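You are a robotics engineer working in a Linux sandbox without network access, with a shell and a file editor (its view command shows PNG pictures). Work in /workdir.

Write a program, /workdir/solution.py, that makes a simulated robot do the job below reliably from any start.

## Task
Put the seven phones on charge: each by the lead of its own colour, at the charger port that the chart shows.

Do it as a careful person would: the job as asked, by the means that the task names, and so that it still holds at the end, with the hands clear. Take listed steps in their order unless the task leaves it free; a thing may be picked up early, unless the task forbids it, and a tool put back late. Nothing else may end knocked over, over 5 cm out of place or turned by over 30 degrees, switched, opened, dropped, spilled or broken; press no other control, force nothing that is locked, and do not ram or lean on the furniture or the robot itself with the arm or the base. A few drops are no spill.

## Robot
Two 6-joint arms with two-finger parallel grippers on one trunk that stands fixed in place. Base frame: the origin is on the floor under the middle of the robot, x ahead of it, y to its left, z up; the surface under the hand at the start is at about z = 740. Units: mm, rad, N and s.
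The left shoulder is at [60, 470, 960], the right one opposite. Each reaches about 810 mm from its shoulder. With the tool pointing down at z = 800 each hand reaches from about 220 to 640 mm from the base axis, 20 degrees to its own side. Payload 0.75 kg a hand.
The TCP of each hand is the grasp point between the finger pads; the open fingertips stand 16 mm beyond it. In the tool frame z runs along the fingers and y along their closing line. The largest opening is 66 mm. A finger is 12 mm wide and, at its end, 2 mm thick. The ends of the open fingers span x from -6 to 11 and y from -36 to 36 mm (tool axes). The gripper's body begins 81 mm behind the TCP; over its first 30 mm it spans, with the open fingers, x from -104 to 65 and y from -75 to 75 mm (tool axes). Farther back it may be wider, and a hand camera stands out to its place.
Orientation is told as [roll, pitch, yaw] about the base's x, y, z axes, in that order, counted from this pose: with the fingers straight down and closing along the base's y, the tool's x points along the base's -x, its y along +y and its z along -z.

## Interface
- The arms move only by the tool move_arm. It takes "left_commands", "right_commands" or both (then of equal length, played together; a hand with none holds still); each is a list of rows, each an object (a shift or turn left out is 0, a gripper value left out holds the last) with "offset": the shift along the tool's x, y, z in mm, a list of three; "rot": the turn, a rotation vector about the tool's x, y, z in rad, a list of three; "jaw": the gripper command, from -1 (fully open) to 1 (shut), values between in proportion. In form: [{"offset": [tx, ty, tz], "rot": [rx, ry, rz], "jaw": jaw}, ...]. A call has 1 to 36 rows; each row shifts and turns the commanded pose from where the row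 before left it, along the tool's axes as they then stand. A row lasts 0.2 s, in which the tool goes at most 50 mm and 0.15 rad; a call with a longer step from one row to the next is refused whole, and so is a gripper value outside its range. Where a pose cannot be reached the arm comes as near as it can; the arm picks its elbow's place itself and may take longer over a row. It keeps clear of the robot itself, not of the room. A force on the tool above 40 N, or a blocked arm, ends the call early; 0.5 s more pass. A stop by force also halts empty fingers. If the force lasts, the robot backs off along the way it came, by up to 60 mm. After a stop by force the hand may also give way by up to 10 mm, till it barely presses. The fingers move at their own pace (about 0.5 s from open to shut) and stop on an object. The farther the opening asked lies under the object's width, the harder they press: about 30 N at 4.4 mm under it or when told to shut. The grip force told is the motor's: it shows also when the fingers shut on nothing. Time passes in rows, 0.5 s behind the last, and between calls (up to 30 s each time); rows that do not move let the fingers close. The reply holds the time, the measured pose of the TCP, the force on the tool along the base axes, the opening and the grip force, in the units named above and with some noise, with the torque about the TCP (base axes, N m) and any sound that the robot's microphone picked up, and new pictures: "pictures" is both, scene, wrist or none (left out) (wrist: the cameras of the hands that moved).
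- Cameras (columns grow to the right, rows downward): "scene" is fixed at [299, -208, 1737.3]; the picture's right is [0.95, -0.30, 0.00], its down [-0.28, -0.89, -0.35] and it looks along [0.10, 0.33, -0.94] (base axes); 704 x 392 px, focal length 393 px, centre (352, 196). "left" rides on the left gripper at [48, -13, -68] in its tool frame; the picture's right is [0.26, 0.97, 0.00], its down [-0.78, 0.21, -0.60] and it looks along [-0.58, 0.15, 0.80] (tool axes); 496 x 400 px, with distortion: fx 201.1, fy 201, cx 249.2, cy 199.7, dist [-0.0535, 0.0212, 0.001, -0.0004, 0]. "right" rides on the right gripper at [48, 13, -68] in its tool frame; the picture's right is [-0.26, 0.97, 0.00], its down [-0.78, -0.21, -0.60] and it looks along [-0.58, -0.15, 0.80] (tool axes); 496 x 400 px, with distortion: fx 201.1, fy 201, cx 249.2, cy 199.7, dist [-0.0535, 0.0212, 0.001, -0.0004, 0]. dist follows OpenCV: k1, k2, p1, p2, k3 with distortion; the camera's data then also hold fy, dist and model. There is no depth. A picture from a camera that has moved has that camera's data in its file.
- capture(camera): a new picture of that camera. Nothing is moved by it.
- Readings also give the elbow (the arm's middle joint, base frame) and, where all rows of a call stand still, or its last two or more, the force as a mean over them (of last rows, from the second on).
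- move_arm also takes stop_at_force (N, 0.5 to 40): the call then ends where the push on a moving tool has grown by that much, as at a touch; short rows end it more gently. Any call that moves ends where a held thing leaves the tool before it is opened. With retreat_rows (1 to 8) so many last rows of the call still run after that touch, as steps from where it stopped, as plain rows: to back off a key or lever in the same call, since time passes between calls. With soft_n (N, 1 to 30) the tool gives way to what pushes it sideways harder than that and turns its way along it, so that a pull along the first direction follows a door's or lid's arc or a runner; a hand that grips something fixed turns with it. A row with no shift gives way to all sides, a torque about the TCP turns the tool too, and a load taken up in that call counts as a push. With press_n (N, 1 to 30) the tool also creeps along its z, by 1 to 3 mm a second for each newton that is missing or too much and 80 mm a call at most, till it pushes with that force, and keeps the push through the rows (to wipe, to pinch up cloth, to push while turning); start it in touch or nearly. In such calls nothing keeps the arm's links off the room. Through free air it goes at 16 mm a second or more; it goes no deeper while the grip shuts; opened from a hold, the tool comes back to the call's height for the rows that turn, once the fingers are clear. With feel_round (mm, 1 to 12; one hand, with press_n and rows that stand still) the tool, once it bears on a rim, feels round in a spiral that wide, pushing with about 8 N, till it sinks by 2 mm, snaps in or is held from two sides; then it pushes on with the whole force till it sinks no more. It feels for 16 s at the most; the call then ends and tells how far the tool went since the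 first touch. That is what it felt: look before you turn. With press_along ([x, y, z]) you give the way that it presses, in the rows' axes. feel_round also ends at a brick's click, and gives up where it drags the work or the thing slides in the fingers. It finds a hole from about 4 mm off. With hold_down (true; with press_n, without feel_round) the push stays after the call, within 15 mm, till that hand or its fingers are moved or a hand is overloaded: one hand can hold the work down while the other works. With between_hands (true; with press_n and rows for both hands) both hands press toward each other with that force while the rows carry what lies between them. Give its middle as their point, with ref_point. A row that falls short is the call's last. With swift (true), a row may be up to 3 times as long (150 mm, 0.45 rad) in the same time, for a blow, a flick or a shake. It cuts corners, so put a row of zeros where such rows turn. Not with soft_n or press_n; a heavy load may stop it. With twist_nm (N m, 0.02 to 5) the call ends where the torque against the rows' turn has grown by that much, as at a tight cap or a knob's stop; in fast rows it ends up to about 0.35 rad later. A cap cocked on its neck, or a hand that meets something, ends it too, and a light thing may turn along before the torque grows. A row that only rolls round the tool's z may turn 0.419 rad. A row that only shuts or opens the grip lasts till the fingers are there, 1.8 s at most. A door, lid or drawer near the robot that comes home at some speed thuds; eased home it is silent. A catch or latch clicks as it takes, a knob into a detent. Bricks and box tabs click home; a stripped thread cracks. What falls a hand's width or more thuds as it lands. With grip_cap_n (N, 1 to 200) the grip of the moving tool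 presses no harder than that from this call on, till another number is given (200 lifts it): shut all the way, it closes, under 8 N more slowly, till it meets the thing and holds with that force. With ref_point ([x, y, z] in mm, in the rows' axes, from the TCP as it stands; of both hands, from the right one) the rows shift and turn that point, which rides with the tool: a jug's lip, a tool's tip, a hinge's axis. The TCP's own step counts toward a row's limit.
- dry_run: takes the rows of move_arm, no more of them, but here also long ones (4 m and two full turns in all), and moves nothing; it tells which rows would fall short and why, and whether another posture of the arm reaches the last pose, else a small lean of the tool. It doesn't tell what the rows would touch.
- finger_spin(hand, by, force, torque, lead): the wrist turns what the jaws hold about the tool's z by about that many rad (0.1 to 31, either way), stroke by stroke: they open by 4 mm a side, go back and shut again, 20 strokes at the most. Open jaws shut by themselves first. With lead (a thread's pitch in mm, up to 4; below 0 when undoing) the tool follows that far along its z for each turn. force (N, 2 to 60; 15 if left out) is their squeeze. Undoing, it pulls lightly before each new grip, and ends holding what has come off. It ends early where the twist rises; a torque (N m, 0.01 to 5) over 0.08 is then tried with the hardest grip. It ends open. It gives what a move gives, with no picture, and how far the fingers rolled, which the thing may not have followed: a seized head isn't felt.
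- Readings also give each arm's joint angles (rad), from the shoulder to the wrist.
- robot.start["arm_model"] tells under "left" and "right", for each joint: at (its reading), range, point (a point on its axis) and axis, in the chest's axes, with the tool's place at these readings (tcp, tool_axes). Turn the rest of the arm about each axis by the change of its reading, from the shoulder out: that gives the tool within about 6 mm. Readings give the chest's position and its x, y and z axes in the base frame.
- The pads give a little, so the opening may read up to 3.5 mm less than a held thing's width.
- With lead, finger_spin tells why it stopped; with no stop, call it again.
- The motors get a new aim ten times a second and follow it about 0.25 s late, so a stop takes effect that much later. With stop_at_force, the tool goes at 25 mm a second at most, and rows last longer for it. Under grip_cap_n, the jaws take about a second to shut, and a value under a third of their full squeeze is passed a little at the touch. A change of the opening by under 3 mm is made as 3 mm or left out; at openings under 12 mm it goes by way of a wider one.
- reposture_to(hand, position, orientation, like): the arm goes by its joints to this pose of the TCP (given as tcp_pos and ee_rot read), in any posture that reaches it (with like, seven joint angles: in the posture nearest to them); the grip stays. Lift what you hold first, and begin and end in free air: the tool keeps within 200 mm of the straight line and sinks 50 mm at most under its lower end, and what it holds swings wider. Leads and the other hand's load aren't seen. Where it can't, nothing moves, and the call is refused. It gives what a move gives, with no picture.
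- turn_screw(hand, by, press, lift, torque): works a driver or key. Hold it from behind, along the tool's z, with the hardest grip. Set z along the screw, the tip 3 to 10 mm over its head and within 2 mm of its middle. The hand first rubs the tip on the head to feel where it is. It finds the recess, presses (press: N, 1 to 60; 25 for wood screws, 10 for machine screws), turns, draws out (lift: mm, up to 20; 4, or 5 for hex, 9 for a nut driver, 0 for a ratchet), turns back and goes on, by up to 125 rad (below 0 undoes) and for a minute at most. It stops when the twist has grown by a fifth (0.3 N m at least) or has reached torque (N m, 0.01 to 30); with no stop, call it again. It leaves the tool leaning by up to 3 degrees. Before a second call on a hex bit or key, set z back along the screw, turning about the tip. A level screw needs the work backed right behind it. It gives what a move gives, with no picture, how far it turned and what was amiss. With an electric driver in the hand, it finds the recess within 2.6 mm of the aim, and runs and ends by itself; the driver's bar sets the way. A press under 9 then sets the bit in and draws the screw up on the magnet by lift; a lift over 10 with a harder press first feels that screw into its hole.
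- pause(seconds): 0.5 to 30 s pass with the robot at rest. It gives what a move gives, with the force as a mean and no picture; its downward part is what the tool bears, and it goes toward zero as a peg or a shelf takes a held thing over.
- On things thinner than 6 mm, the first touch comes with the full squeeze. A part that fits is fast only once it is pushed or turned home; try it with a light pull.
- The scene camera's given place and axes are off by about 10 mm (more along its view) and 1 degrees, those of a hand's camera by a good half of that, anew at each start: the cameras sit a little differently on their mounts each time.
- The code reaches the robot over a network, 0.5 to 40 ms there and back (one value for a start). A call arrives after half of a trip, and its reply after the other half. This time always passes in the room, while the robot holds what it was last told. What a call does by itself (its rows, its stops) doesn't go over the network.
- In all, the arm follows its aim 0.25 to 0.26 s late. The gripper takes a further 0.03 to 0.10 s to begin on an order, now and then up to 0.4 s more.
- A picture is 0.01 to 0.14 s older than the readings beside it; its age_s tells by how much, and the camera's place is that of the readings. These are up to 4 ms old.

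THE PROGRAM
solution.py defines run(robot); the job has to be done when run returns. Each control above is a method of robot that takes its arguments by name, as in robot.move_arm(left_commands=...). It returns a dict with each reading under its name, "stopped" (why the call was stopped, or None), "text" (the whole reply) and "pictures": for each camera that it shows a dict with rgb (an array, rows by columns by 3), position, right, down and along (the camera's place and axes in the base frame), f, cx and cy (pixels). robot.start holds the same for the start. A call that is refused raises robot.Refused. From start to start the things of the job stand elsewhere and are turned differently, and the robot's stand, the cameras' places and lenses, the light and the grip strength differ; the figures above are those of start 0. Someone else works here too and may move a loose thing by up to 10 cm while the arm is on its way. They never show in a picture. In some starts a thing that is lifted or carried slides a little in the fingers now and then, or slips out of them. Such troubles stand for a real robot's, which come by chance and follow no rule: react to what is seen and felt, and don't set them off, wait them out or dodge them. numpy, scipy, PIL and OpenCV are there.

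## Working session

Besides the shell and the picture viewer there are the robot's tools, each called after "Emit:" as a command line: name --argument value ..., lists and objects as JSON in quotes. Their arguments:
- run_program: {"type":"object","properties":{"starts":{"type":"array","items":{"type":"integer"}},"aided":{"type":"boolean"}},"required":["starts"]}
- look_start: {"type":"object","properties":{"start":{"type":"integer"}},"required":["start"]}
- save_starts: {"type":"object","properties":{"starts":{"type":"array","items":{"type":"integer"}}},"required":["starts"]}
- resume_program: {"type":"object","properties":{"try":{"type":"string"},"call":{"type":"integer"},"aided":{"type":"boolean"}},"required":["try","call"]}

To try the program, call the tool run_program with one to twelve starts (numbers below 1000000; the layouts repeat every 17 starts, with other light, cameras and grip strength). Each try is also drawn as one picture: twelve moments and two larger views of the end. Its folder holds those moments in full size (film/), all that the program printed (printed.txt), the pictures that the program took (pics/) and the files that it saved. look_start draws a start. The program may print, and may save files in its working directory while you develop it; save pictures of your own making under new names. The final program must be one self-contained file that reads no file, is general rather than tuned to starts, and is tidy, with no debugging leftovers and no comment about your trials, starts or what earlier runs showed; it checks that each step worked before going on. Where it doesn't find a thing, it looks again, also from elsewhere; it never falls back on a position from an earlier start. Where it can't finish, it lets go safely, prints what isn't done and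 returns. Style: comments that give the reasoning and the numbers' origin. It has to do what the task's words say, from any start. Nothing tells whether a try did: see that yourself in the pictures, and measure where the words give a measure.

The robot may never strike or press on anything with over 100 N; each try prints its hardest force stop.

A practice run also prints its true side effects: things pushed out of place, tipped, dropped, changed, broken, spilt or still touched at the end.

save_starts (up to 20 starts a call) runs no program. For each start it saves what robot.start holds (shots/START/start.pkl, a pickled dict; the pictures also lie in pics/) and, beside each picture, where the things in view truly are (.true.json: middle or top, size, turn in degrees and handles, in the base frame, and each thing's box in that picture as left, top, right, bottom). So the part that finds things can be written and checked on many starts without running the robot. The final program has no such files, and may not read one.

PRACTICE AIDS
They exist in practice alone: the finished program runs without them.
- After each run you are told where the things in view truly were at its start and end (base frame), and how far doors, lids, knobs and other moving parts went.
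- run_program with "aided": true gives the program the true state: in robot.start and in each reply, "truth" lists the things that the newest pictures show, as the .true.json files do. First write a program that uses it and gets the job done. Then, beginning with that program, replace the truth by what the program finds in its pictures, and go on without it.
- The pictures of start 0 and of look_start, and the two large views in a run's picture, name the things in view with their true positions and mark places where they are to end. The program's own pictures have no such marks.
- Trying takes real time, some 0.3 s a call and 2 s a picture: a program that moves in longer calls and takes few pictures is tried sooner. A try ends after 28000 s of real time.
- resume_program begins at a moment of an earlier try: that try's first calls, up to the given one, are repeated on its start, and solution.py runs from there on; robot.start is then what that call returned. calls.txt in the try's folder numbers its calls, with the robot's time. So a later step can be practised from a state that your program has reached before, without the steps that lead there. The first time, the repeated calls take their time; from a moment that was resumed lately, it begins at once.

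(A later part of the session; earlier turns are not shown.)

View /workdir/v/a.png

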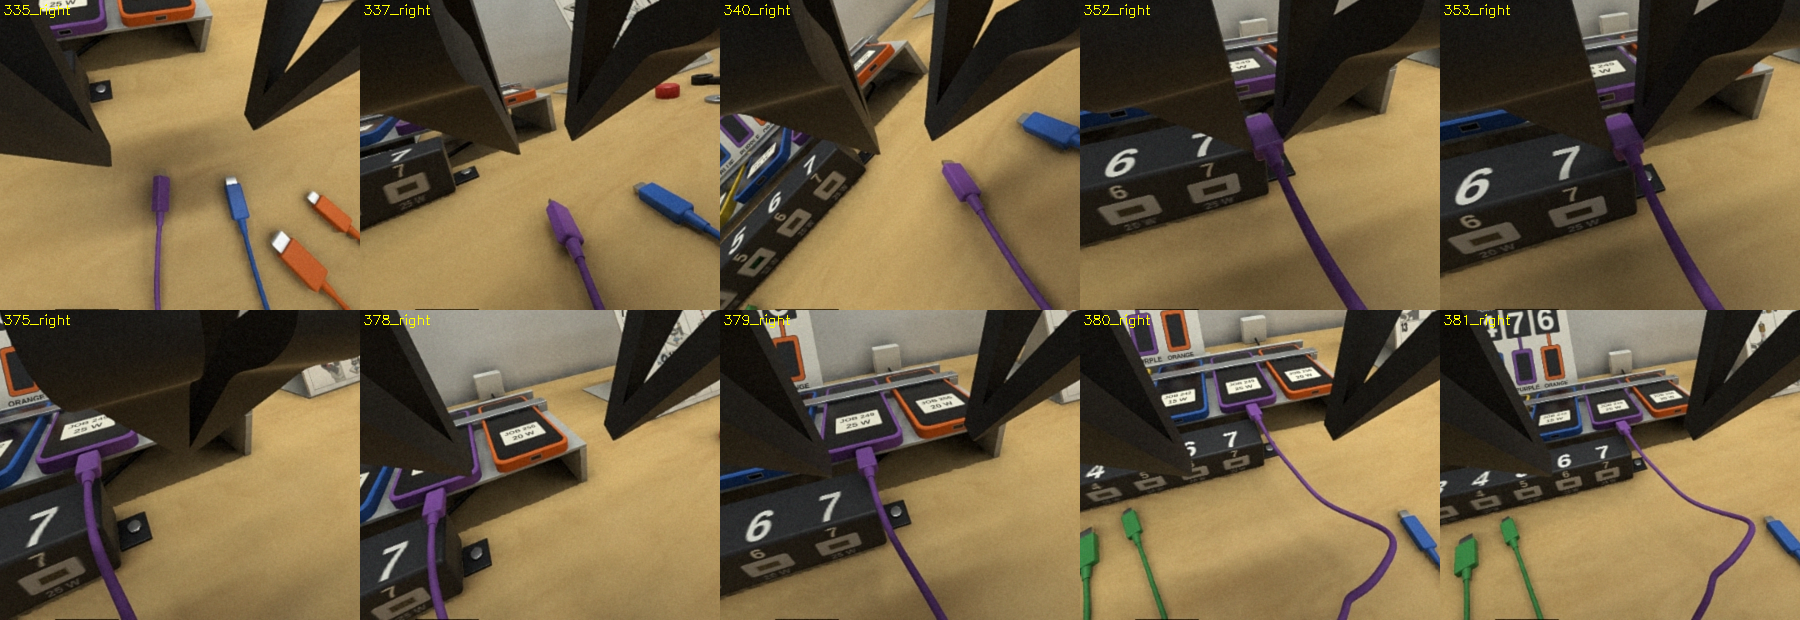

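```bash
cd /workdir; ls; wc -l src/*.py solution.py; cat dev/mk.sh dev/final.sh; cat src/f_job.py
```

```text
dev
old
pics
runs
shots
solution.py
src
start0
v
   234 src/a_geom.py
   167 src/b_station.py
    52 src/c_hand.py
   281 src/c_plugs.py
    51 src/c_tags.py
   298 src/d_arm.py
   223 src/e_hold.py
   986 src/f_job.py
    20 src/g_run.py
  2255 solution.py
  4567 total
#!/bin/bash
# dev build: dev/mk.sh 'RESUME="..."' 'OVERVIEW=True'
cd /workdir; cat src/[a-y]_*.py dev/devbase.py > solution.py; for l in "$@"; do echo "$l" >> solution.py; done; python -c "import ast;ast.parse(open('solution.py').read())"
#!/bin/bash
cd /workdir; cat src/[a-y]_*.py | grep -v '#dev$' | sed 's/#final //' > solution.py; python -c "import ast;ast.parse(open('solution.py').read())"


# ---------------------------------------------------------------- the job

# With more lean than 40 degrees the hand's camera would come within 15 mm of the table.
LEANS = np.arange(-10, 41, 5) * DEG
ROLLS = np.array([48, 40, 30, 20, 0]) * DEG  # any more, and the gripper's body would meet the table
BACKS = (15, 12, 18, 21)  # where to grip a plug's body, in mm behind the shoulder
# Seen from 230 mm above, these spots cover all the table in front of the station.
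SURVEY = [np.array([x, y, 0.0]) for x, y in ((-50, 330), (-180, 330), (-180, 110), (-50, 110),
                                             (-50, -110), (-180, -110), (-180, -330), (-50, -330))]
REAR = [np.array([-245.0, y, 0]) for y in (380, 220, 0, -220)]  # and these its very edge
TABLE = np.moveaxis(np.mgrid[-300:80:2, -500:500:2, 3:4][..., 0], 0, -1).astype(float)  # cells of the map
# How to lay down a lead that hangs from the hand, as (way still to go, height) in parts of its length:
# first its lower end touches down, then the cord is drawn out from there.
LAYING = ((0.65, 1), (0.62, 0.83), (0.38, 0.5), (0.1, 0.2), (0, 0.02))
PATIENCE = 7500  # seconds; five times what the job takes if all goes well
MIDDLE = 46  # steps of 5 mm from a plug's shoulder to the middle of the cord
COMPASS = np.stack([np.cos(np.arange(24) * 15 * DEG), np.sin(np.arange(24) * 15 * DEG), np.zeros(24)], -1)


def cells(points):
    return (points[..., 1::-1] - TABLE[0, 0, 1::-1]) / 2


def ends_of(colour):
    return [End(colour, WIDE), End(colour, NARROW)]


def middle_of(end, pose):
    return pose(-end.plug.length / 2 * X)


def cord_spot(way, k):
    """A pose for gripping a cord at this step of its way; like a plug's, it faces the station more than not."""
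    along = way[k + 2] - way[k - 2]
    return Pose(turn(np.arctan(along[1] / (along[0] or 1e-9)) * Z), way[k])


def cord_from(picture, camera, end, pose):
    return trace_cord(picture, camera, end.colour, pose(-(end.plug.length + SLEEVE) * X),
                      pose.heading + np.arange(160, 201, 10) * DEG)


def under(cover, pose, behind, ahead, near, far):
    """What a map holds, at every millimetre, in two strips on either side of a plug's axis."""
    strip = np.mgrid[behind:ahead, near:far, 0:1].reshape(3, -1).T
    return sample(cover, cells(pose.level(np.r_[strip, strip * [1, -1, 1]])))


class Job:
    def __init__(self, robot):
        self.arms = [Arm(robot, "left"), Arm(robot, "right")]
        self.parked = set()
        self.hold = None
        self.chart, self.phones = [], []  # votes
        self.mouths = {}  # end: the mouth that it belongs in
        self.seen = {}  # end: its pose when it was last seen
        self.doubted = []  # (end, place) where a closer look did not bear a sighting out
        self.seated = set()  # ends heard to latch
        self.redone = Counter()  # end: how often it was judged to have left its latch
        self.unlatched = set()  # ends that came out, but may still stick in their mouths
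        self.pressed = set()  # ends that got a second push
        self.mishaps = 0  # since a plug last went home, up to three
        self.drags = Counter()  # end: how often it was dragged since it was last lifted
        self.lost = set()  # ends that cannot be seen, or not be taken where they lie
        self.current = None  # the lead whose turn it is
        self.beneath = set()  # (lower, upper) for leads that cross
        self.pinned = set()  # loose ends whose cord runs under another lead
        self.untidy = set()  # leads that have to be laid down afresh
        self.turned_about = set()  # leads whose ends are tried in the other order
        # A map of each lead: 1 where it lies, 0 where it does not, 0.1 where nothing was seen.
        self.leads = {colour: np.full(TABLE.shape[:2], 0.1, np.float32) for colour in COLOURS}
        self.chance = np.random.default_rng(0)

    # ---- taking turns

    def park(self, arm):
        if arm not in self.parked:
            arm.swing(arm.chain.posture(aim([300, 450 * arm.sign, 1000], 0)))
            self.parked.add(arm)

    def use(self, arm):
        """Both hands work over the same strip of table, so the idle one waits beside its shoulder."""
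        self.park(self.arms[arm.side == "left"])
        self.parked.discard(arm)
        return arm

    # ---- getting to know the hands and the station

    def find_mount(self, arm):
        """The black fingers show best against bare table, wide open and half shut."""
        x, y = (400, 400) if arm.side == "left" else (370, -150)
        for dx, dy, dz in ((0, 0, 0), (-30, -60, 20), (0, 50, 40), (-50, 0, 60)):
            arm.swing(arm.chain.posture(aim([x + dx, y + dy, 850 + dz], -20 * DEG)), opening=66, look=True)
            shots = [(arm.picture(), arm.opening)]
            arm.grip(34, look=True)
            mount = fit_mount(arm.side, shots + [(arm.picture(), arm.opening)])
            note('mount', arm.side, mount and mount.minus(nominal_mount(arm.side)) * SC)  #dev
            if mount:
                arm.mount = mount
                return
        raise Trouble(f"the {arm.side} camera does not make out its fingers")

    def find_station(self, arm):
        y = 150 if arm.side == "left" else 0
        for x, dy, z, lean in ((420, 0, 910, 42), (400, 50, 890, 35), (400, -30, 930, 30), (370, 90, 900, 42)):
            arm.swing(arm.chain.posture(aim([x, y + dy * arm.sign, z], lean * DEG)), opening=66, look=True)
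            picture = arm.picture()
            if arm.locate(picture, afresh=True):
                return self.read_labels(arm, picture)
            note('NO LOCK', arm.side)  #dev
        raise Trouble(f"the {arm.side} camera does not find the charger")

    def read_labels(self, arm, picture):
        self.chart += chart_votes(picture, arm.camera)
        self.phones += phone_votes(picture, arm.camera)

    def look_at_station(self, arm, hand):
        if arm.ease(hand) > 0:
            self.use(arm).travel(hand, opening=66, look=True)
            picture = arm.picture()
            c = arm.hand  #dev
            if arm.locate(picture):
                self.read_labels(arm, picture)
            note('  cal', arm.hand.minus(c) * SC)  #dev

    def calibrate(self, arm):
        """The joints read degrees wrong; views of the station from several postures tell by how much."""
        self.find_mount(self.use(arm))
        self.find_station(arm)
        y = 75 if arm.side == "left" else -130
        for x, dy, z, lean, heading in ((-60, 0, 140, 35, 0), (-30, 50, 115, 20, 0), (-80, 80, 100, 15, -20),
                                        (-80, -40, 90, 35, 15), (-70, 0, 70, 35, 0)):
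            self.look_at_station(arm, aim([x, y + dy * arm.sign, z], lean * DEG, heading * arm.sign * DEG))
        arm.rise()
        note(arm.state * np.r_[1, 1, 1, [57.3] * 7, SC, SC])  #dev

    def read_chart(self):
        """Gives each plug its mouth, looking again from further places while anything is in doubt."""
        for looks, y in enumerate((0, 120, -120, 220, -220, 60, -60, 170, -170)):
            # Where a fair search leaves one colour unread, it has the number that is left over.
            ports, slots = settle(self.chart, range(1, 8), looks > 4), settle(self.phones, range(7), looks > 4)
            note('chart', ports, slots, len(self.chart), len(self.phones))  #dev
            if ports and slots:
                for colour in COLOURS:
                    self.mouths[End(colour, WIDE)] = port_place(ports[colour])
                    self.mouths[End(colour, NARROW)] = socket_place(slots[colour])
                return
            self.look_at_station(self.arms[y < -50], aim([-50, y, 140], 25 * DEG))
        raise Trouble("the chart or the phones' colours cannot be read")

    # ---- finding plugs

    def overlook(self, spot, height):
        """A picture from above this spot, by the hand that gets there with least ado."""
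        def view(arm, slant):
            # With the fingers 8 degrees back from the line of sight, they hide nothing near the spot.
            hand = aim([0, 0, 0], (slant - 8) * DEG)
            hand = hand.shifted(spot + height * (turn(-slant * DEG * Y) @ Z) - hand(arm.mount.p))
            hand = hand.shifted(max(ROAM_Z - hand(FINGERTIP)[:, 2].min(), 0) * Z)
            return min(arm.ease(hand), 8) - 3 * (arm in self.parked) - slant / 8, arm, hand

        _, arm, hand = max((view(arm, slant) for arm in self.arms for slant in (0, 10, 20, 30, 40)), key=lambda v: v[0])
        self.use(arm).travel(hand, opening=66, look=True)
        picture = arm.picture()
        arm.locate(picture)
        uv, shown = table_view(picture, arm.camera, TABLE, steep=0.6)
        for colour, cover in self.leads.items():
            cover[shown] = sample(lead_likeness(picture, colour), uv[shown]) > 0
        return arm, picture

    def sightings(self, arm, picture, colour, around, **lying):
        """Loose plugs of this colour."""
        plugged = [arm.camera.inv()(body_corners(end.plug, 3.0) + self.mouths[end])
                   for end in self.seated if end.colour == colour]
        kinds = [plug for plug in (WIDE, NARROW) if End(colour, plug) not in self.seated]
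        return spot_plugs(picture, arm.camera, colour, kinds, around, picture.cover(plugged), **lying)

    def survey(self):
        """Maps the leads and finds the loose plugs."""
        best = {}
        for spot in SURVEY:
            arm, picture = self.overlook(spot, 230)
            mosaic(arm, picture, spot is SURVEY[0], spot is SURVEY[-1])  #dev
            for colour in filter(self.loose, COLOURS):
                for one in self.sightings(arm, picture, colour, spot):
                    end = End(colour, one.plug)
                    if one.score > best.get(end, 0):
                        best[end], self.seen[end] = one.score, one.pose
        for end in sorted(self.mouths.keys() - self.seen.keys() - self.lost):
            self.attempt(self.find, end)
        self.beneath, self.pinned = set(), set()
        for colour in COLOURS:
            if len(self.loose(colour)) == 2 and self.lying(colour) and self.touched_by(colour):
                self.trace_lead(colour)
        note('beneath', *self.beneath, 'pinned', *[e.colour + e.plug.name[0] for e in self.pinned])  #dev
        for end in best: note('  seen', end.colour, end.plug.name, best[end], self.seen[end].p, self.seen[end].heading / DEG)  #dev

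    def lying(self, colour):
        """The ends of this lead that are known to lie on the table."""
        return [end for end in self.loose(colour) if end in self.seen and end not in self.lost | self.unlatched]

    def touched_by(self, colour):
        """The other leads that meet this one on the map."""
        near = cv2.dilate(self.leads[colour], np.ones((5, 5))) > 0.5
        # Far from a lead's plugs, what shows of its colour is a blend of others.
        return [other for other in COLOURS if other != colour and (near & (self.leads[other] > 0.5)).any()
                and abs(np.subtract.outer(self.course(colour)[:2], self.course(other)[:2])).min() < 200]

    def trace_lead(self, colour):
        """The lead's way from each loose plug on to beyond its middle; notes what lies on it."""
        poses, ways = {end: self.seen[end] for end in self.lying(colour)}, []
        spot = np.mean([pose(-160 * X) for pose in poses.values()], 0)
        arm, picture = self.overlook(np.clip(spot, [-235, -400, 0], [-100, 400, 0]), 220)
        for end, pose in poses.items():
            body = pose(-np.arange(2, end.plug.length + SLEEVE - 3, 5)[:, None] * X)
            ways.append(np.r_[body, cord_from(picture, arm.camera, end, pose)][:MIDDLE + 8])
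            for other in self.touched_by(colour):
                # A cord is 4 mm thick; a single millimetre of another colour may be a blend.
                if len(covered := crossings(picture, arm.camera, colour, ways[-1], other)) > 1:
                    self.beneath.add((colour, other))
                    if end.plug.length + SLEEVE < covered[-1] and covered[0] < 5 * MIDDLE:
                        self.pinned.add(end)
                    note('  covered', colour, end.plug.name, other, covered[0], covered[-1])  #dev
        traced(picture, arm.camera, np.vstack(ways))  #dev
        return ways

    def stray_cord(self, colour):
        """The longest piece that shows of a cord, for when no plug leads to it."""
        # Other things of its colour are wider than a plug, or small; the cord is the largest thin patch.
        shown = (self.leads[colour] > 0.5).astype(np.uint8)
        shown &= 1 - cv2.dilate(cv2.erode(shown, np.ones((12, 12))), np.ones((27, 27)))
        _, patches, boxes, _ = cv2.connectedComponentsWithStats(cv2.dilate(shown, np.ones((7, 7))))
        spans = 2 * np.hypot(boxes[1:, 2], boxes[1:, 3])
        if spans.max(initial=0) < 80:
            raise Trouble(f"the {colour} cord is not to be seen")
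        lying = TABLE[(patches == 1 + np.argmax(spans)) & (shown > 0)]
        arm, picture = self.overlook(np.r_[self.chance.uniform(-230, -170), np.median(lying[:, 1]), 0], 240)
        way = max((trace_cord(picture, arm.camera, colour, start, np.arange(0, 360, 10) * DEG)
                   for start in self.chance.choice(lying, 4)), key=len)
        way = trace_cord(picture, arm.camera, colour, way[-1], np.arange(0, 360, 10) * DEG)
        traced(picture, arm.camera, way)  #dev
        return way

    def sitting(self, end):
        """How far the plug stands out of its mouth, and its pose if that can be made out."""
        mouth, prior, found, out = self.mouths[end], spread(3, 1, 0.7, 2 * DEG, 3 * DEG, 4 * DEG), [], np.inf
        # Home, just out, swung aside, or hanging by its tip. From above a droop hardly shows, so
        # that guess has to fit much better than the others.
        guesses = [(0, Pose(p=mouth - 0.5 * X)), (0.07, Pose(p=mouth - 5 * X)),
                   (0.25, Pose(turn(-20 * DEG * Y), mouth - 5 * X))]
        guesses += [(0.15, Pose(turn(side * 20 * DEG * Z), mouth - 3 * X - side * Y)) for side in (-1, 1)]
        for aside in (0, 35, -35):
            arm, picture = self.overlook((mouth - 20 * X + aside * Y) * [1, 1, 0], mouth[2] + 120)
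            fits = [fit_plug(picture, arm.camera, *end, guess, prior) for _, guess in guesses]
< truncated lines 284-739 >
...     for way, middle in zip(ways, middles):
            foreign = self.foreign(End(self.current, BARE), None, way)
            for k in range(max(middle - 18, 2), len(way) - 2, 2):
                start, off = cord_spot(way, k), abs(k - middle)
                crossed = under(foreign, start, -25, 25, 0, 4).mean()
                for ease, drawback, grip in self.grips(BARE, start, foreign):
                    if not grip.lean and grip.arm.ease(hand_at(BARE, start, grip).shifted(150 * Z)) > 0:
                        yield drawback + 150 * crossed - min(ease, 8) / 2 + off / 3, start, grip, off

    def relay(self):
        """Takes the current lead up by its middle, which draws it out from under others, and lays it on top.

        The cord remembers the U that it first lay in, so it comes down in that shape with both plugs flat.
        """
        ways = self.trace_lead(self.current) if self.lying(self.current) else []
        options = list(self.middle_grips(ways, [MIDDLE] * 2))
        if not options:
            ways = [self.stray_cord(self.current)]
            options = list(self.middle_grips(ways, [len(ways[0]) // 2]))
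        if not options:
            raise Trouble(f"the middle of the {self.current} lead is out of reach")
        _, start, grip, off = min(options, key=lambda option: option[0])
        note('  relay', self.current, _, start.p, start.heading / DEG, off, grip.arm.side)  #dev
        # The inside of the bend has to face the plugs again, or the cord would be twisted.
        inside = start.inv()(np.vstack(ways).mean(0))[1]
        way = self.laying(grip.arm, 5 * (MIDDLE + off) + 10, -np.copysign(90 * DEG, inside))
        self.pick_cord(self.current, start, grip)
        grip.arm.nudge(150 * Z, pace=12)
        self.lay_out(way)
        if off < 12:
            self.untidy.discard(self.current)

    def draw_out(self, end):
        """Unplugs the one end of a tangled lead, and pulls it out far enough for its middle to lie free."""
        grip = self.grip_seated(end)
        way = self.laying(grip.arm, 330, np.pi)
        self.pick_seated(end, grip)
        self.hold.check()
        self.hold.pull()
        self.seated.remove(end)
        grip.arm.nudge(self.detour(end) * Y)
        self.hold.lift(self.columns, 150)
        self.lay_out([hand.shifted(3 * Z) for hand in way])

    def detour(self, end):
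        """A phone's cord hangs across the port below it and curves toward its own; go round the other side."""
        for colour, plug in self.seated:
            phone, port = (self.mouths[End(colour, kind)][1] for kind in (NARROW, WIDE))
            if plug is NARROW and end.plug is WIDE and abs(phone - self.mouths[end][1]) < 20:
                # Half a plug, a finger and half a cord make 12 mm; as much again is to spare.
                return phone + np.copysign(24, phone - port) - self.mouths[end][1]
        return 0.0

    def connect(self, end):
        """One go at getting the plug home, or at least to a better place."""
        pose = sticking = self.sitting(end)[1] if end in self.unlatched else None
        self.unlatched.discard(end)
        if not sticking:
            pose = self.find(end)
            if self.drags[end] < 2 and self.hemmed(end, pose):
                return self.drag(end, pose)
        grip = self.direct_grip(end, pose)
        if grip is None:
            return self.shift(end, pose)
        pose = self.approach(end, pose, grip)
        if abs(pose.roll) > 15 * DEG and (rolled := self.direct_grip(end, pose, rolled=True)):
            grip.arm.rise()
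            pose, grip = self.approach(end, pose, rolled), rolled
        self.pick(end, pose, grip)
        self.drags[end] = 0
        self.hold.check()
        if sticking:
            self.hold.pull()
        self.hold.lift(self.columns)
        self.hold.check()
        self.seen[end] = Pose(p=self.mouths[end] - 40 * X)
        self.hold.insert(self.mouths[end], self.detour(end))
        self.let_go()

    def recover(self):
        """Lays down what is held, rather than dropping it, and takes the hand out of the way."""
        hold = self.hold
        try:
            if hold and not hold.home and hold.arm.holding and (hold.tip[2] > 14 or hold.askew):
                if hold.plug is BARE:
                    hold.arm.nudge((6 - hold.tip[2]) * Z)
                elif place := self.free_place(hold.end, hold.grip, hold.tip):
                    self.put_down(place)
        except Exception as trouble:
            print(f"While laying the plug down, {trouble}.")
        try:
            if self.hold:
                self.let_go()
            for arm in set(self.arms) - self.parked:
                arm.rise()
        except Trouble as trouble:
            print(f"While drawing back, {trouble}.")

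    # ---- choosing what comes next

    def loose(self, colour):
        return [end for end in ends_of(colour) if end not in self.seated]

    def course(self, colour):
        """Along the station: where this lead's wide and narrow plug lie, and where they go."""
        goals = [self.mouths[end][1] for end in ends_of(colour)]
        return [self.seen[end].p[1] if end in self.seen else goal for end, goal in zip(ends_of(colour), goals)] + goals

    def swapping(self, colour):
        """Whether the ends have to swap sides, going by the way that they face."""
        wide, narrow = (self.seen.get(end, Pose(p=self.mouths[end])) for end in ends_of(colour))
        left = sum(turn(pose.heading * Z) @ Y for pose in (wide, narrow))
        _, _, port, phone = self.course(colour)
        return (wide.p - narrow.p) @ left * (port - phone) < 0

    def sequence(self, colour):
        """The order of a lead's two ends."""
        wide, narrow, port, phone = self.course(colour)
        # Where the ends have to swap sides the wide one goes first, or its cord would press the phone's
        # cord against the ports. Otherwise the first is the one that leaves the other farther aside.
        wide_first = self.swapping(colour) or (port - narrow - wide + phone) * (port - phone) > 0
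        return ends_of(colour)[::1 if wide_first != (colour in self.turned_about) else -1]

    def snare(self, colour, end, places):
        """From 0 to 1: how surely a lead, once plugged in, covers a plug whose middle lies at these places."""
        _, _, port, phone = self.course(colour)
        if end.colour == colour:
            first = self.sequence(colour)[0]
            return (end != first) * np.clip((42 - abs(places[..., 1] - self.mouths[first][1])) / 15, 0, 1)
        # The springy cord settles in a loop 145 mm long, or in a curl at 115 mm where its ends have
        # swapped sides. Either ends in a bend of 30 mm radius that leans toward the phone's side.
        reach = 115 if self.swapping(colour) else 145
        bend = port + np.copysign(65, phone - port) + (phone - port) / 4
        hull = np.array([[50, port, 0], [-55, port, 0], [50, phone, 0], [30 - reach, bend, 0]]) @ COMPASS.T
        outside = (places @ COMPASS.T - (hull + [[5], [5], [0], [30]]).max(0)).max(-1)
        return np.clip((35 - outside) / 20, 0, 1)

    def trailed(self, end, places):
        """Where a plug's middle gets to when its lead's other end is plugged in."""
        first = self.sequence(end.colour)[0]
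        if end == first or first in self.seated:
            return places
        # The cord's spring pushes it up to the charger, unless it lies well to one side.
        drawn = abs(places[..., 1:2] - self.mouths[first][1]) < 75
        return places + drawn * np.maximum(-38 - places[..., :1], 0) * X

    def snared(self, end, places):
        """The same for all leads; those whose turn is yet to come may well come after this plug's."""
        total, trailed = 0, self.trailed(end, places)
        for colour in COLOURS:
            sure = len(self.loose(colour)) < 2 or colour in (self.current, end.colour)
            weight = 1 if sure else 0.2 * (end.colour != self.current)
            total += weight * np.maximum(self.snare(colour, end, places), 0.6 * self.snare(colour, end, trailed))
        return total

    def covering(self, colour, end):
        """From 0 to 1: how near to this plug the other lead crosses or touches the plug's own."""
        if min(abs(y - self.seen[end].p[1]) for y in self.course(colour)[:2]) > 150:
            return 0.0  # too far off; what shows of its colour here is a blend of others
        zone = np.mgrid[-140:6:2, -14:15:2, 0:1].T
        near = np.clip((zone[..., 0] + 140) / 100, 0, 1)
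        found = sample(self.leads[colour], cells(self.seen[end](zone))) > 0.5
        return np.sort(near * found, None)[-8:].mean()

    def hindrance(self, first, later):
        """How much trouble it makes to plug in one lead while another still lies on the table."""
        wide, narrow, port, phone = self.course(first)
        cost = 0.3 * (abs(phone - self.course(later)[2]) < 20)  # its cord would hang over the other's port
        cost += 4 * ((first, later) in self.beneath)  # it would have to be drawn out first
        for end in self.seen.keys() - self.seated:
            middle = middle_of(end, self.seen[end])
            if end.colour == first:
                cost += 2 * self.covering(later, end) * ((later, first) not in self.beneath)
            elif end.colour == later:
                swept = (middle[1] - (wide + narrow) / 2) * (middle[1] - (port + phone) / 2) < 0
                snared = max(self.snare(first, end, place) for place in (middle, self.trailed(end, middle)))
                cost += (2.5 if end in self.pinned else 1.5) * snared + 0.35 * swept
        return cost

    def order(self, colours):
        """The order in which these leads get least in each other's way."""
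        cost = {pair: self.hindrance(*pair) for pair in permutations(colours, 2)}
        order = min(permutations(colours), key=lambda order: sum(cost[pair] for pair in combinations(order, 2)))
        note('order', *order, sum(cost[pair] for pair in combinations(order, 2)), [(a[0] + b[0], round(float(cost[a, b]), 1)) for a, b in combinations(order, 2) if cost[a, b] > 0.5])  #dev
        return order

    def in_the_way(self, end):
        """Whether a loose plug would be covered once the current lead, or its first end, is plugged in."""
        middle = middle_of(end, self.seen[end])
        if end.colour != self.current:
            return self.snare(self.current, end, middle) > 0.5
        if len(self.loose(end.colour)) < 2 or end == self.sequence(end.colour)[0]:
            return False
        plugged = [colour for colour in COLOURS if colour == end.colour or len(self.loose(colour)) < 2]
        trailed = self.trailed(end, middle)
        return max(self.snare(colour, end, trailed) - (colour != end.colour) * self.snare(colour, end, middle)
                   for colour in plugged) > 0.5

    def clear(self, end):
        pose = self.find(end)
        if self.in_the_way(end):
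            (self.drag if self.hemmed(end, pose) else self.shift)(end, pose)

    def make_room(self):
        """Moves plugs that are in the way: the outer ones first, and the lead's own last."""
        middle = np.mean(self.course(self.current)[2:])
        # A plug whose cord runs under another would be wound round that one; it is drawn out later.
        movable = [end for colour in COLOURS if colour == self.current or colour not in self.untidy
                   for end in self.lying(colour) if end not in self.pinned]
        for end in sorted(movable, key=lambda end: (end.colour == self.current, -abs(self.seen[end].p[1] - middle))):
            for _ in range(2):
                if self.in_the_way(end):
                    save_job(self); note('===== room', end.colour, end.plug.name)  #dev
                    self.attempt(self.clear, end)
                    overview(self, self.seen[end].p[1], 'room ' + end.colour + ' ' + end.plug.name)  #dev

    def attempt(self, action, *ends):
        """Does one thing, and tidies up if it goes wrong. Returns whether it went well."""
        try:
            action(*ends)
            return True
        except Exception as trouble:  # whatever it was, the hand must not be left as it is
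            note('TROUBLE', trouble if isinstance(trouble, Trouble) else 'BUG ' + __import__('traceback').format_exc())  #dev
            print("".join(f"The {plug.name} {colour} plug: " for colour, plug in ends) + f"{trouble}.")
            self.mishaps = min(self.mishaps + 1, 3)
            self.recover()
            return False

    def plug_in(self):
        """Both ends go in one after the other, before other leads can bury the second."""
        self.make_room()
        for end in self.sequence(self.current):
            failures = 0
            for _ in range(9):
                self.attempt(self.audit)
                if end in self.seated or failures > 4 or failures and end in self.lost:
                    break
                save_job(self); note('=====', end.colour, end.plug.name, time.process_time())  #dev
                failures += not self.attempt(self.connect, end)
            overview(self, self.mouths[end][1] * .5, end.colour + ' ' + end.plug.name)  #dev
            if end not in self.seated:
                self.untidy.add(self.current)
                self.turned_about ^= {self.current}
                return False
        self.untidy.discard(self.current)
        return True

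    def prepare(self):
        for arm in self.arms[::-1]:
            self.calibrate(arm)
        self.read_chart()

    def work(self):
        failures, relays = Counter(), Counter()
        while max(arm.reply["clock"] for arm in self.arms) < PATIENCE:
            save_job(self); note('===== survey', time.process_time())  #dev
            self.attempt(self.audit)
            self.attempt(self.survey if any(map(self.loose, COLOURS)) else self.review)
            waiting = [colour for colour in COLOURS if self.loose(colour)]
            if not waiting:
                return
            if CALL[0] > CAP: return  #dev
            # A lead that gives trouble is seen to before others come to lie on it; after three goes it waits.
            if self.current not in waiting or failures[self.current] % 3 == 0:
                least = min(failures[colour] for colour in waiting)
                self.current = self.order([colour for colour in waiting if failures[colour] == least])[0]
            colour = self.current
            if relays[colour] < 4 and (colour in self.untidy or self.pinned.intersection(ends_of(colour))):
                relays[colour] += 1
                seated = self.seated.intersection(ends_of(colour))
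                save_job(self); note('===== relay', colour, 'out' if seated else 'x')  #dev
                failures[colour] += not (self.attempt(self.draw_out, *seated) if seated else self.attempt(self.relay))
            else:
                relays[colour] = 0
                failures[colour] += not self.plug_in()
```

```bash
cd /workdir; sed -n 272,520p src/f_job.py
```

```text
        self.unlatched.add(end)
        self.redone[end] += 1

    def audit(self):
        """Finds out which plugs it was that were heard to pop out."""
        missing = max(len(self.seated) - sum(arm.snaps - arm.pops for arm in self.arms), 0)
        hand = min(self.arms, key=lambda arm: arm in self.parked).hand.p
        outs = {}
        # Latched, a body stands 0.6 mm off the face, else at least 4 mm; a slanting view may add 2 mm.
        for end in sorted(self.seated, key=lambda end: (end.colour != self.current, abs(self.mouths[end] - hand)[1])):
            if sum(out > 3.2 for out in outs.values()) < missing:
                outs[end] = self.sitting(end)[0] - 0.7 * self.redone[end]
        for end in sorted(outs, key=outs.get, reverse=True)[:missing]:
            self.unseat(end)

    def review(self):
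        """A last look at every mouth: a plug that is levered out by its cord makes no sound."""
        for end in sorted(self.seated, key=lambda end: self.mouths[end][1]):
            out, pose = self.sitting(end)
            cocked = abs(pose.heading) / DEG if pose else 0
            # The play in a socket is good for 7 degrees; a plug that is turned farther gets one fresh start.
            if out > 3.9 or cocked > 11 and not self.redone[end]:
                self.unseat(end)
            # Phones' mouths are seen more slantingly than ports, and so a millimetre less exactly.
            # Beyond 5 degrees a plug's corner bears on the face and draws the tongue back.
            elif pose and (out > (1.8 if end.plug is WIDE else 2.8) or cocked > 5) and end not in self.pressed:
                note('PRESS', end.colour, end.plug.name)  #dev
                self.pressed.add(end)
                self.attempt(self.press_home, end)
                self.audit()
                return self.review()

    def find(self, end):
        """Looks where the plug last was, then before its lead's port, then all over the table."""
        port = self.mouths[End(end.colour, WIDE)]
        last = middle_of(end, self.seen.get(end, Pose(p=port - 70 * X))) * [1, 1, 0]
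        spots = [(last, 170), ((port - 70 * X) * [1, 1, 0], 200)]
        spots += [(spot, 230) for spot in sorted(SURVEY + REAR, key=lambda spot: np.linalg.norm(spot - last))]
        best, found = -np.inf, None
        for spot, height in spots:
            # No two looks are quite alike, so that one unlucky sheen or overlap does not come back.
            arm, picture = self.overlook(spot + np.r_[self.chance.uniform(-15, 15, 2), 0], height)
            view = arm, picture, end.colour, spot
            sightings = self.sightings(*view) or self.sightings(*view, level=CHARGER_TOP)
            sure = [one for one in sightings if one.score > 0.72]
            if all(one.plug is not end.plug for one in sure):
                # It may stand on its side; from above, the two kinds then look alike.
                for one in self.sightings(*view, roll=90 * DEG):
                    if all(np.linalg.norm(one.middle - other.middle) > 14 for other in sure):
                        sightings.append(Sighting(one.score - 0.08, end.plug, one.pose))
            for one in sightings:
                doubts = sum(who == end and np.linalg.norm(place - one.middle) < 15 for who, place in self.doubted)
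                score = one.score - 0.15 * doubts - 0.3 * (one.plug is not end.plug)
                note('  find', spot, one.plug.name, one.score, score, one.pose.p, one.pose.heading / DEG)  #dev
                snap(picture, arm.camera, one.plug, one.pose)  #dev
                if score > best:
                    best, found = score, one.pose
            if best > 0.72:
                break
        if found is None:
            self.lost.add(end)
            raise Trouble("the plug is not to be seen")
        self.lost.discard(end)
        self.seen[end] = found
        # Only a view from straight above tells which cords lie over the plug and which beside it.
        if np.linalg.norm((middle_of(end, found) - spot)[:2]) > 35:
            self.overlook(middle_of(end, found) * [1, 1, 0], 170)
        return found

    def follow_cord(self, end, pose):
        """The first 150 mm of the cord's way from this plug on."""
        arm, picture = self.overlook(np.maximum(pose(-110 * X) * [1, 1, 0], [-190, -400, 0]), 200)
        way = cord_from(picture, arm.camera, end, pose)[:30]
        traced(picture, arm.camera, way)  #dev
        self.overlook(middle_of(end, pose) * [1, 1, 0], 170)
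        return way

    # ---- choosing how to take them

    @property
    def columns(self):
        """What stands firm: charger, rack, and the seated plugs with their sleeves."""
        columns = [(0, CHARGER_DEPTH, -CHARGER_HALF, CHARGER_HALF, CHARGER_TOP),
                   (RACK_X, 220, -RACK_HALF, RACK_HALF, PHONE_TOP)]
        for end in self.seated:
            (x, y, z), plug = self.mouths[end], end.plug
            columns.append((x - plug.length - SLEEVE, x, y - plug.width / 2, y + plug.width / 2, z + plug.height / 2))
        return columns

    def foreign(self, end, pose=None, way=()):
        """A map of all but this plug and its cord's way: 1 for leads that are plugged in, 0.5 for the others."""
        own = np.zeros(TABLE.shape[:2], np.uint8)
        if len(way):
            cv2.polylines(own, [cells(way).round().astype(np.int32)], False, 1, 5)
        if pose:
            x, y, _ = np.moveaxis(pose.level.inv()(TABLE), -1, 0)
            behind = -x - end.plug.length
            # Colour bleeds by 3 mm, and behind its sleeve the cord may already curve.
            half = np.where(behind < 4, end.plug.width / 2 + 3.5, 4.5 + 0.3 * np.maximum(behind - SLEEVE, 0))
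            own |= (x < end.plug.tongue + 3) & (behind < (SLEEVE + 2 if len(way) else 35)) & (abs(y) < half)
        maps = {**self.leads, end.colour: self.leads[end.colour] * (1 - own)}
        if (wide := End(end.colour, WIDE)) in self.seated:
            # Right over a plug of its own colour, the cord from the port does not show.
            maps[end.colour][(abs(TABLE[..., 1] - self.mouths[wide][1]) < 2.1) & (TABLE[..., 0] > -56)] = 1
        return np.max([cover * (1 if len(self.loose(colour)) < 2 else 0.5) for colour, cover in maps.items()], 0)

    def hemmed(self, end, pose):
        """Whether lifting the plug would take along a cord that lies on it or comes between the fingers."""
        foreign, plug = self.foreign(end, pose), end.plug
        between = (under(foreign, pose, -38, 0, 0.5, plug.width / 2 + GAP + 1) > 0.6).sum()
        on_top = (under(foreign, pose, 2 - plug.length, -2, 0.5, plug.width / 2 - 2) > 0.3).sum()
        note('  hemmed', between, on_top)  #dev
        return max(between, on_top) > 16  # square mm: a piece of cord as long as it is thick

    def grips(self, plug, pose, foreign, rolled=False):
        """(ease, drawback, grip) for each way to take a plug or a spot of cord without striking anything firm."""
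        points = np.r_[hand_points(plug.width + 2 * GAP), hand_points(plug.width - 4)]
        columns, flank = self.columns, plug.width / 2
        # Only upright fingers reach a cord on the table with their whole edge.
        backs, liked, span = ((0,), 0, 18) if plug is BARE else (BACKS, 30, 7)
        # Fingers that are 25 degrees off a plug's roll turn it onto its side.
        rolls = ROLLS[abs(pose.roll) - ROLLS < 20 * DEG] if rolled else [0]
        for back in backs:
            # A cord in the strips where the fingers come down would be pinched too.
            crowded = under(foreign, pose, -back - span, span - back, flank + 2, flank + GAP + 4).mean()
            for arm, lean, roll in product(self.arms, LEANS, rolls):
                grip = Grip(arm, lean, back, roll)
                hand = hand_at(plug, pose, grip)
                free = clearance(hand(points) + 3 * Z, columns) > 2 and hand(PALM)[:, 2].min() > 3
                if free and (ease := arm.ease(hand)) > 0 and (not roll or arm.ease(hand.shifted(ROAM_Z * Z)) > 0):
                    drawback = 9 * span * crowded + abs(back - backs[0]) / 4 + abs(lean / DEG - liked) / 10
                    drawback += rolled * (max(abs(pose.roll) - roll, 0) / DEG / 6) ** 2
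                    # What has gone wrong is not tried again in just the same way.
                    yield ease, drawback + self.chance.uniform(0, 0.3 + 1.5 * self.mishaps), grip

    def ease_at_mouth(self, end, grip):
        """Under 15 degrees of lean the fingers' front edges would meet the charger before the plug is home."""
        mouth = Pose(p=self.mouths[end])
        return grip.arm.ease(hand_at(end.plug, mouth, grip)) if grip.lean > 14 * DEG else -np.inf

    def direct_grip(self, end, pose, rolled=False):
        """The best grip that takes the plug all the way into its mouth, or None."""
        options = [(min(ease, self.ease_at_mouth(end, grip), 14), drawback, grip)
                   for ease, drawback, grip in self.grips(end.plug, pose, self.foreign(end, pose), rolled)]
        best = max((option for option in options if option[0] > 0), key=lambda o: o[0] - o[1], default=None)
        note('  grip', best and (best[0], best[1], best[2].arm.side, best[2].lean / DEG, best[2].back, best[2].roll / DEG))  #dev
        return best and best[2]

    def free_place(self, end, grip, near, turned=np.eye(3)):
        """A bare place, not far off, where this grip can lay the plug and one grip can take it home."""
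        onward = [other for other in (Grip(arm, lean, 15) for lean in LEANS[::-1] for arm in self.arms)
                  if self.ease_at_mouth(end, other) > 0]
        # Any farther back, most of the cord would hang over the table's edge.
        places = np.mgrid[-180:-49:10, -320:321:10, 0:1].reshape(3, -1).T + end.plug.height / 2 * Z
        middles = places - end.plug.length / 2 * X
        crowded = sample(cv2.blur(self.foreign(end, self.seen.get(end)), (23, 29)), cells(middles - 5 * X))
        way = np.linalg.norm((places - near)[:, :2], axis=1)
        snared = self.snared(end, middles)
        costs = 25 * crowded + 4 * snared + way / 90 + 10 * (way < 30)
        for other in set(self.loose(end.colour)) & self.seen.keys() - {end}:
            # Laid across its own lead's other leg, a plug twists the cord and is rolled over by it.
            apart = (places[:, 1] - self.seen[other].p[1]) * np.sign(near[1] - self.seen[other].p[1])
            costs += 3 * np.clip((30 - apart) / 20, 0, 1)
        for other in self.seated.intersection(ends_of(end.colour)):
            costs += 30 * (np.linalg.norm(places - self.mouths[other], axis=1) > 0.75 * CORD)
        least, best, points = np.inf, None, hand_points(end.plug.width + 2 * GAP)
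        for cost, place in sorted(zip(costs, places), key=lambda option: option[0]):
            if cost >= least:
                break
            laid = Pose(turned, place)
            hand = hand_over(end.plug, laid, grip)
            if (clearance(hand(points), self.columns) > 2 and grip.arm.ease(hand) > 2
                    and grip.arm.ease(hand.shifted(CARRY_Z * Z)) > 0):
                # Once it is let go, the cord's spring may swing the plug by as much as 45 degrees.
                for swing in (-45, 45, -20, 20, 0):
                    swung = Pose(turn(swing * DEG * Z), place)
                    if cost < least and not any(g.arm.ease(hand_at(end.plug, swung, g)) > 3 for g in onward):
                        cost += 2 if end.colour == self.current else 0.3
                if cost < least:
                    least, best = cost, laid
        note('  place', best and best.p, least, costs.min())  #dev
        return best

    # ---- handling them

    def take_aim(self, end, pose, grip, height):
        """Looks at the plug from this height over the grip; returns its pose."""
        arm = grip.arm
        arm.go(hand_at(end.plug, pose, grip).shifted(height * Z), look=True)
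        picture = arm.picture()
        arm.locate(picture)
        if height > 30:
            fit = fit_lying(picture, arm.camera, *end, pose)
        else:
            fit = fit_plug(picture, arm.camera, *end, pose, spread(4, 4, 2, 5 * DEG, 5 * DEG, 6 * DEG), 5)
        note('  aim', fit.share, len(fit.seated), fit.pose.minus(pose) * SC, fit.pose.p, 'roll', fit.pose.roll / DEG)  #dev
        snap(picture, arm.camera, end.plug, fit.pose)  #dev
        if not shows(picture, arm.camera, *end, fit.pose) or np.linalg.norm(fit.pose.p - pose.p) > 15:
            self.doubted.append((end, middle_of(end, pose)))
            raise Trouble("the plug is not where it was seen")
        if fit.share < 0.45:
            return pose
        self.seen[end] = fit.pose.level
        return fit.pose

    def approach(self, end, pose, grip):
        self.use(grip.arm).travel(hand_at(end.plug, pose, grip).shifted(ROAM_Z * Z), opening=end.plug.width + 2 * GAP)
        return self.take_aim(end, pose, grip, 50)

    def pick(self, end, pose, grip):
        """Grips a plug that the hand has approached."""
        plug, arm = end.plug, grip.arm
        if grip.roll:  # from close up, one of the fingers would hide it
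            arm.go(hand_at(plug, pose, grip).shifted(16 * Z))
        else:
            pose = self.take_aim(end, pose, grip, 16)
        hand = hand_at(plug, pose, grip)
        # In a rolled hand, the lower finger meets the table this much early while it is open.
        early = GAP * abs(hand.R[2, 1])
        # A finger that lands on a neighbour may yet fit in closer to the plug.
        left, right = under(self.foreign(end, pose), pose, -grip.back - 7, 7 - grip.back,
                            plug.width / 2 + 3, plug.width / 2 + GAP + 4).reshape(2, -1).sum(1)
        for aside in (0, 3, 4.5):
            beside = hand.shifted(np.copysign(aside, right - left) * hand.R[:, 1] + early * Z)
            if aside:
                note('  SIDESTEP', aside, left, right)  #dev
                arm.go(beside.shifted(18 * Z))
            if arm.descend(beside):
                break
        if early:
            # Kept lightly on the table, that finger slides in under the plug's raised edge.
            arm.nudge(-2 * early * Z)
            arm.grip(plug.width + 3)
            note('  scoop', arm.hand.minus(hand) * SC, arm.force)  #dev
        self.shut(end, pose, grip)
        if not self.hold.lie:
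            self.doubted += 2 * [(end, middle_of(end, pose))]
            self.let_go()
            raise Trouble("the fingers shut on something else than the plug alone")

    def pick_cord(self, colour, pose, grip):
        arm, hand = self.use(grip.arm), hand_at(BARE, pose, grip)
        # A kinked cord stands off the table and is easily missed, so after a miss the fingers open wider.
        others = np.max([cover for other, cover in self.leads.items() if other != colour], 0)
        roomy = under(others, pose, -20, 20, 0, 28).max() < 0.5 and clearance(hand(hand_points(55)), self.columns) > 2
        arm.travel(hand.shifted(ROAM_Z * Z), opening=40 if self.mishaps and roomy else BARE.width + 2 * GAP)
        arm.go(hand.shifted(45 * Z), look=True)
        picture = arm.picture()
        arm.locate(picture)
```

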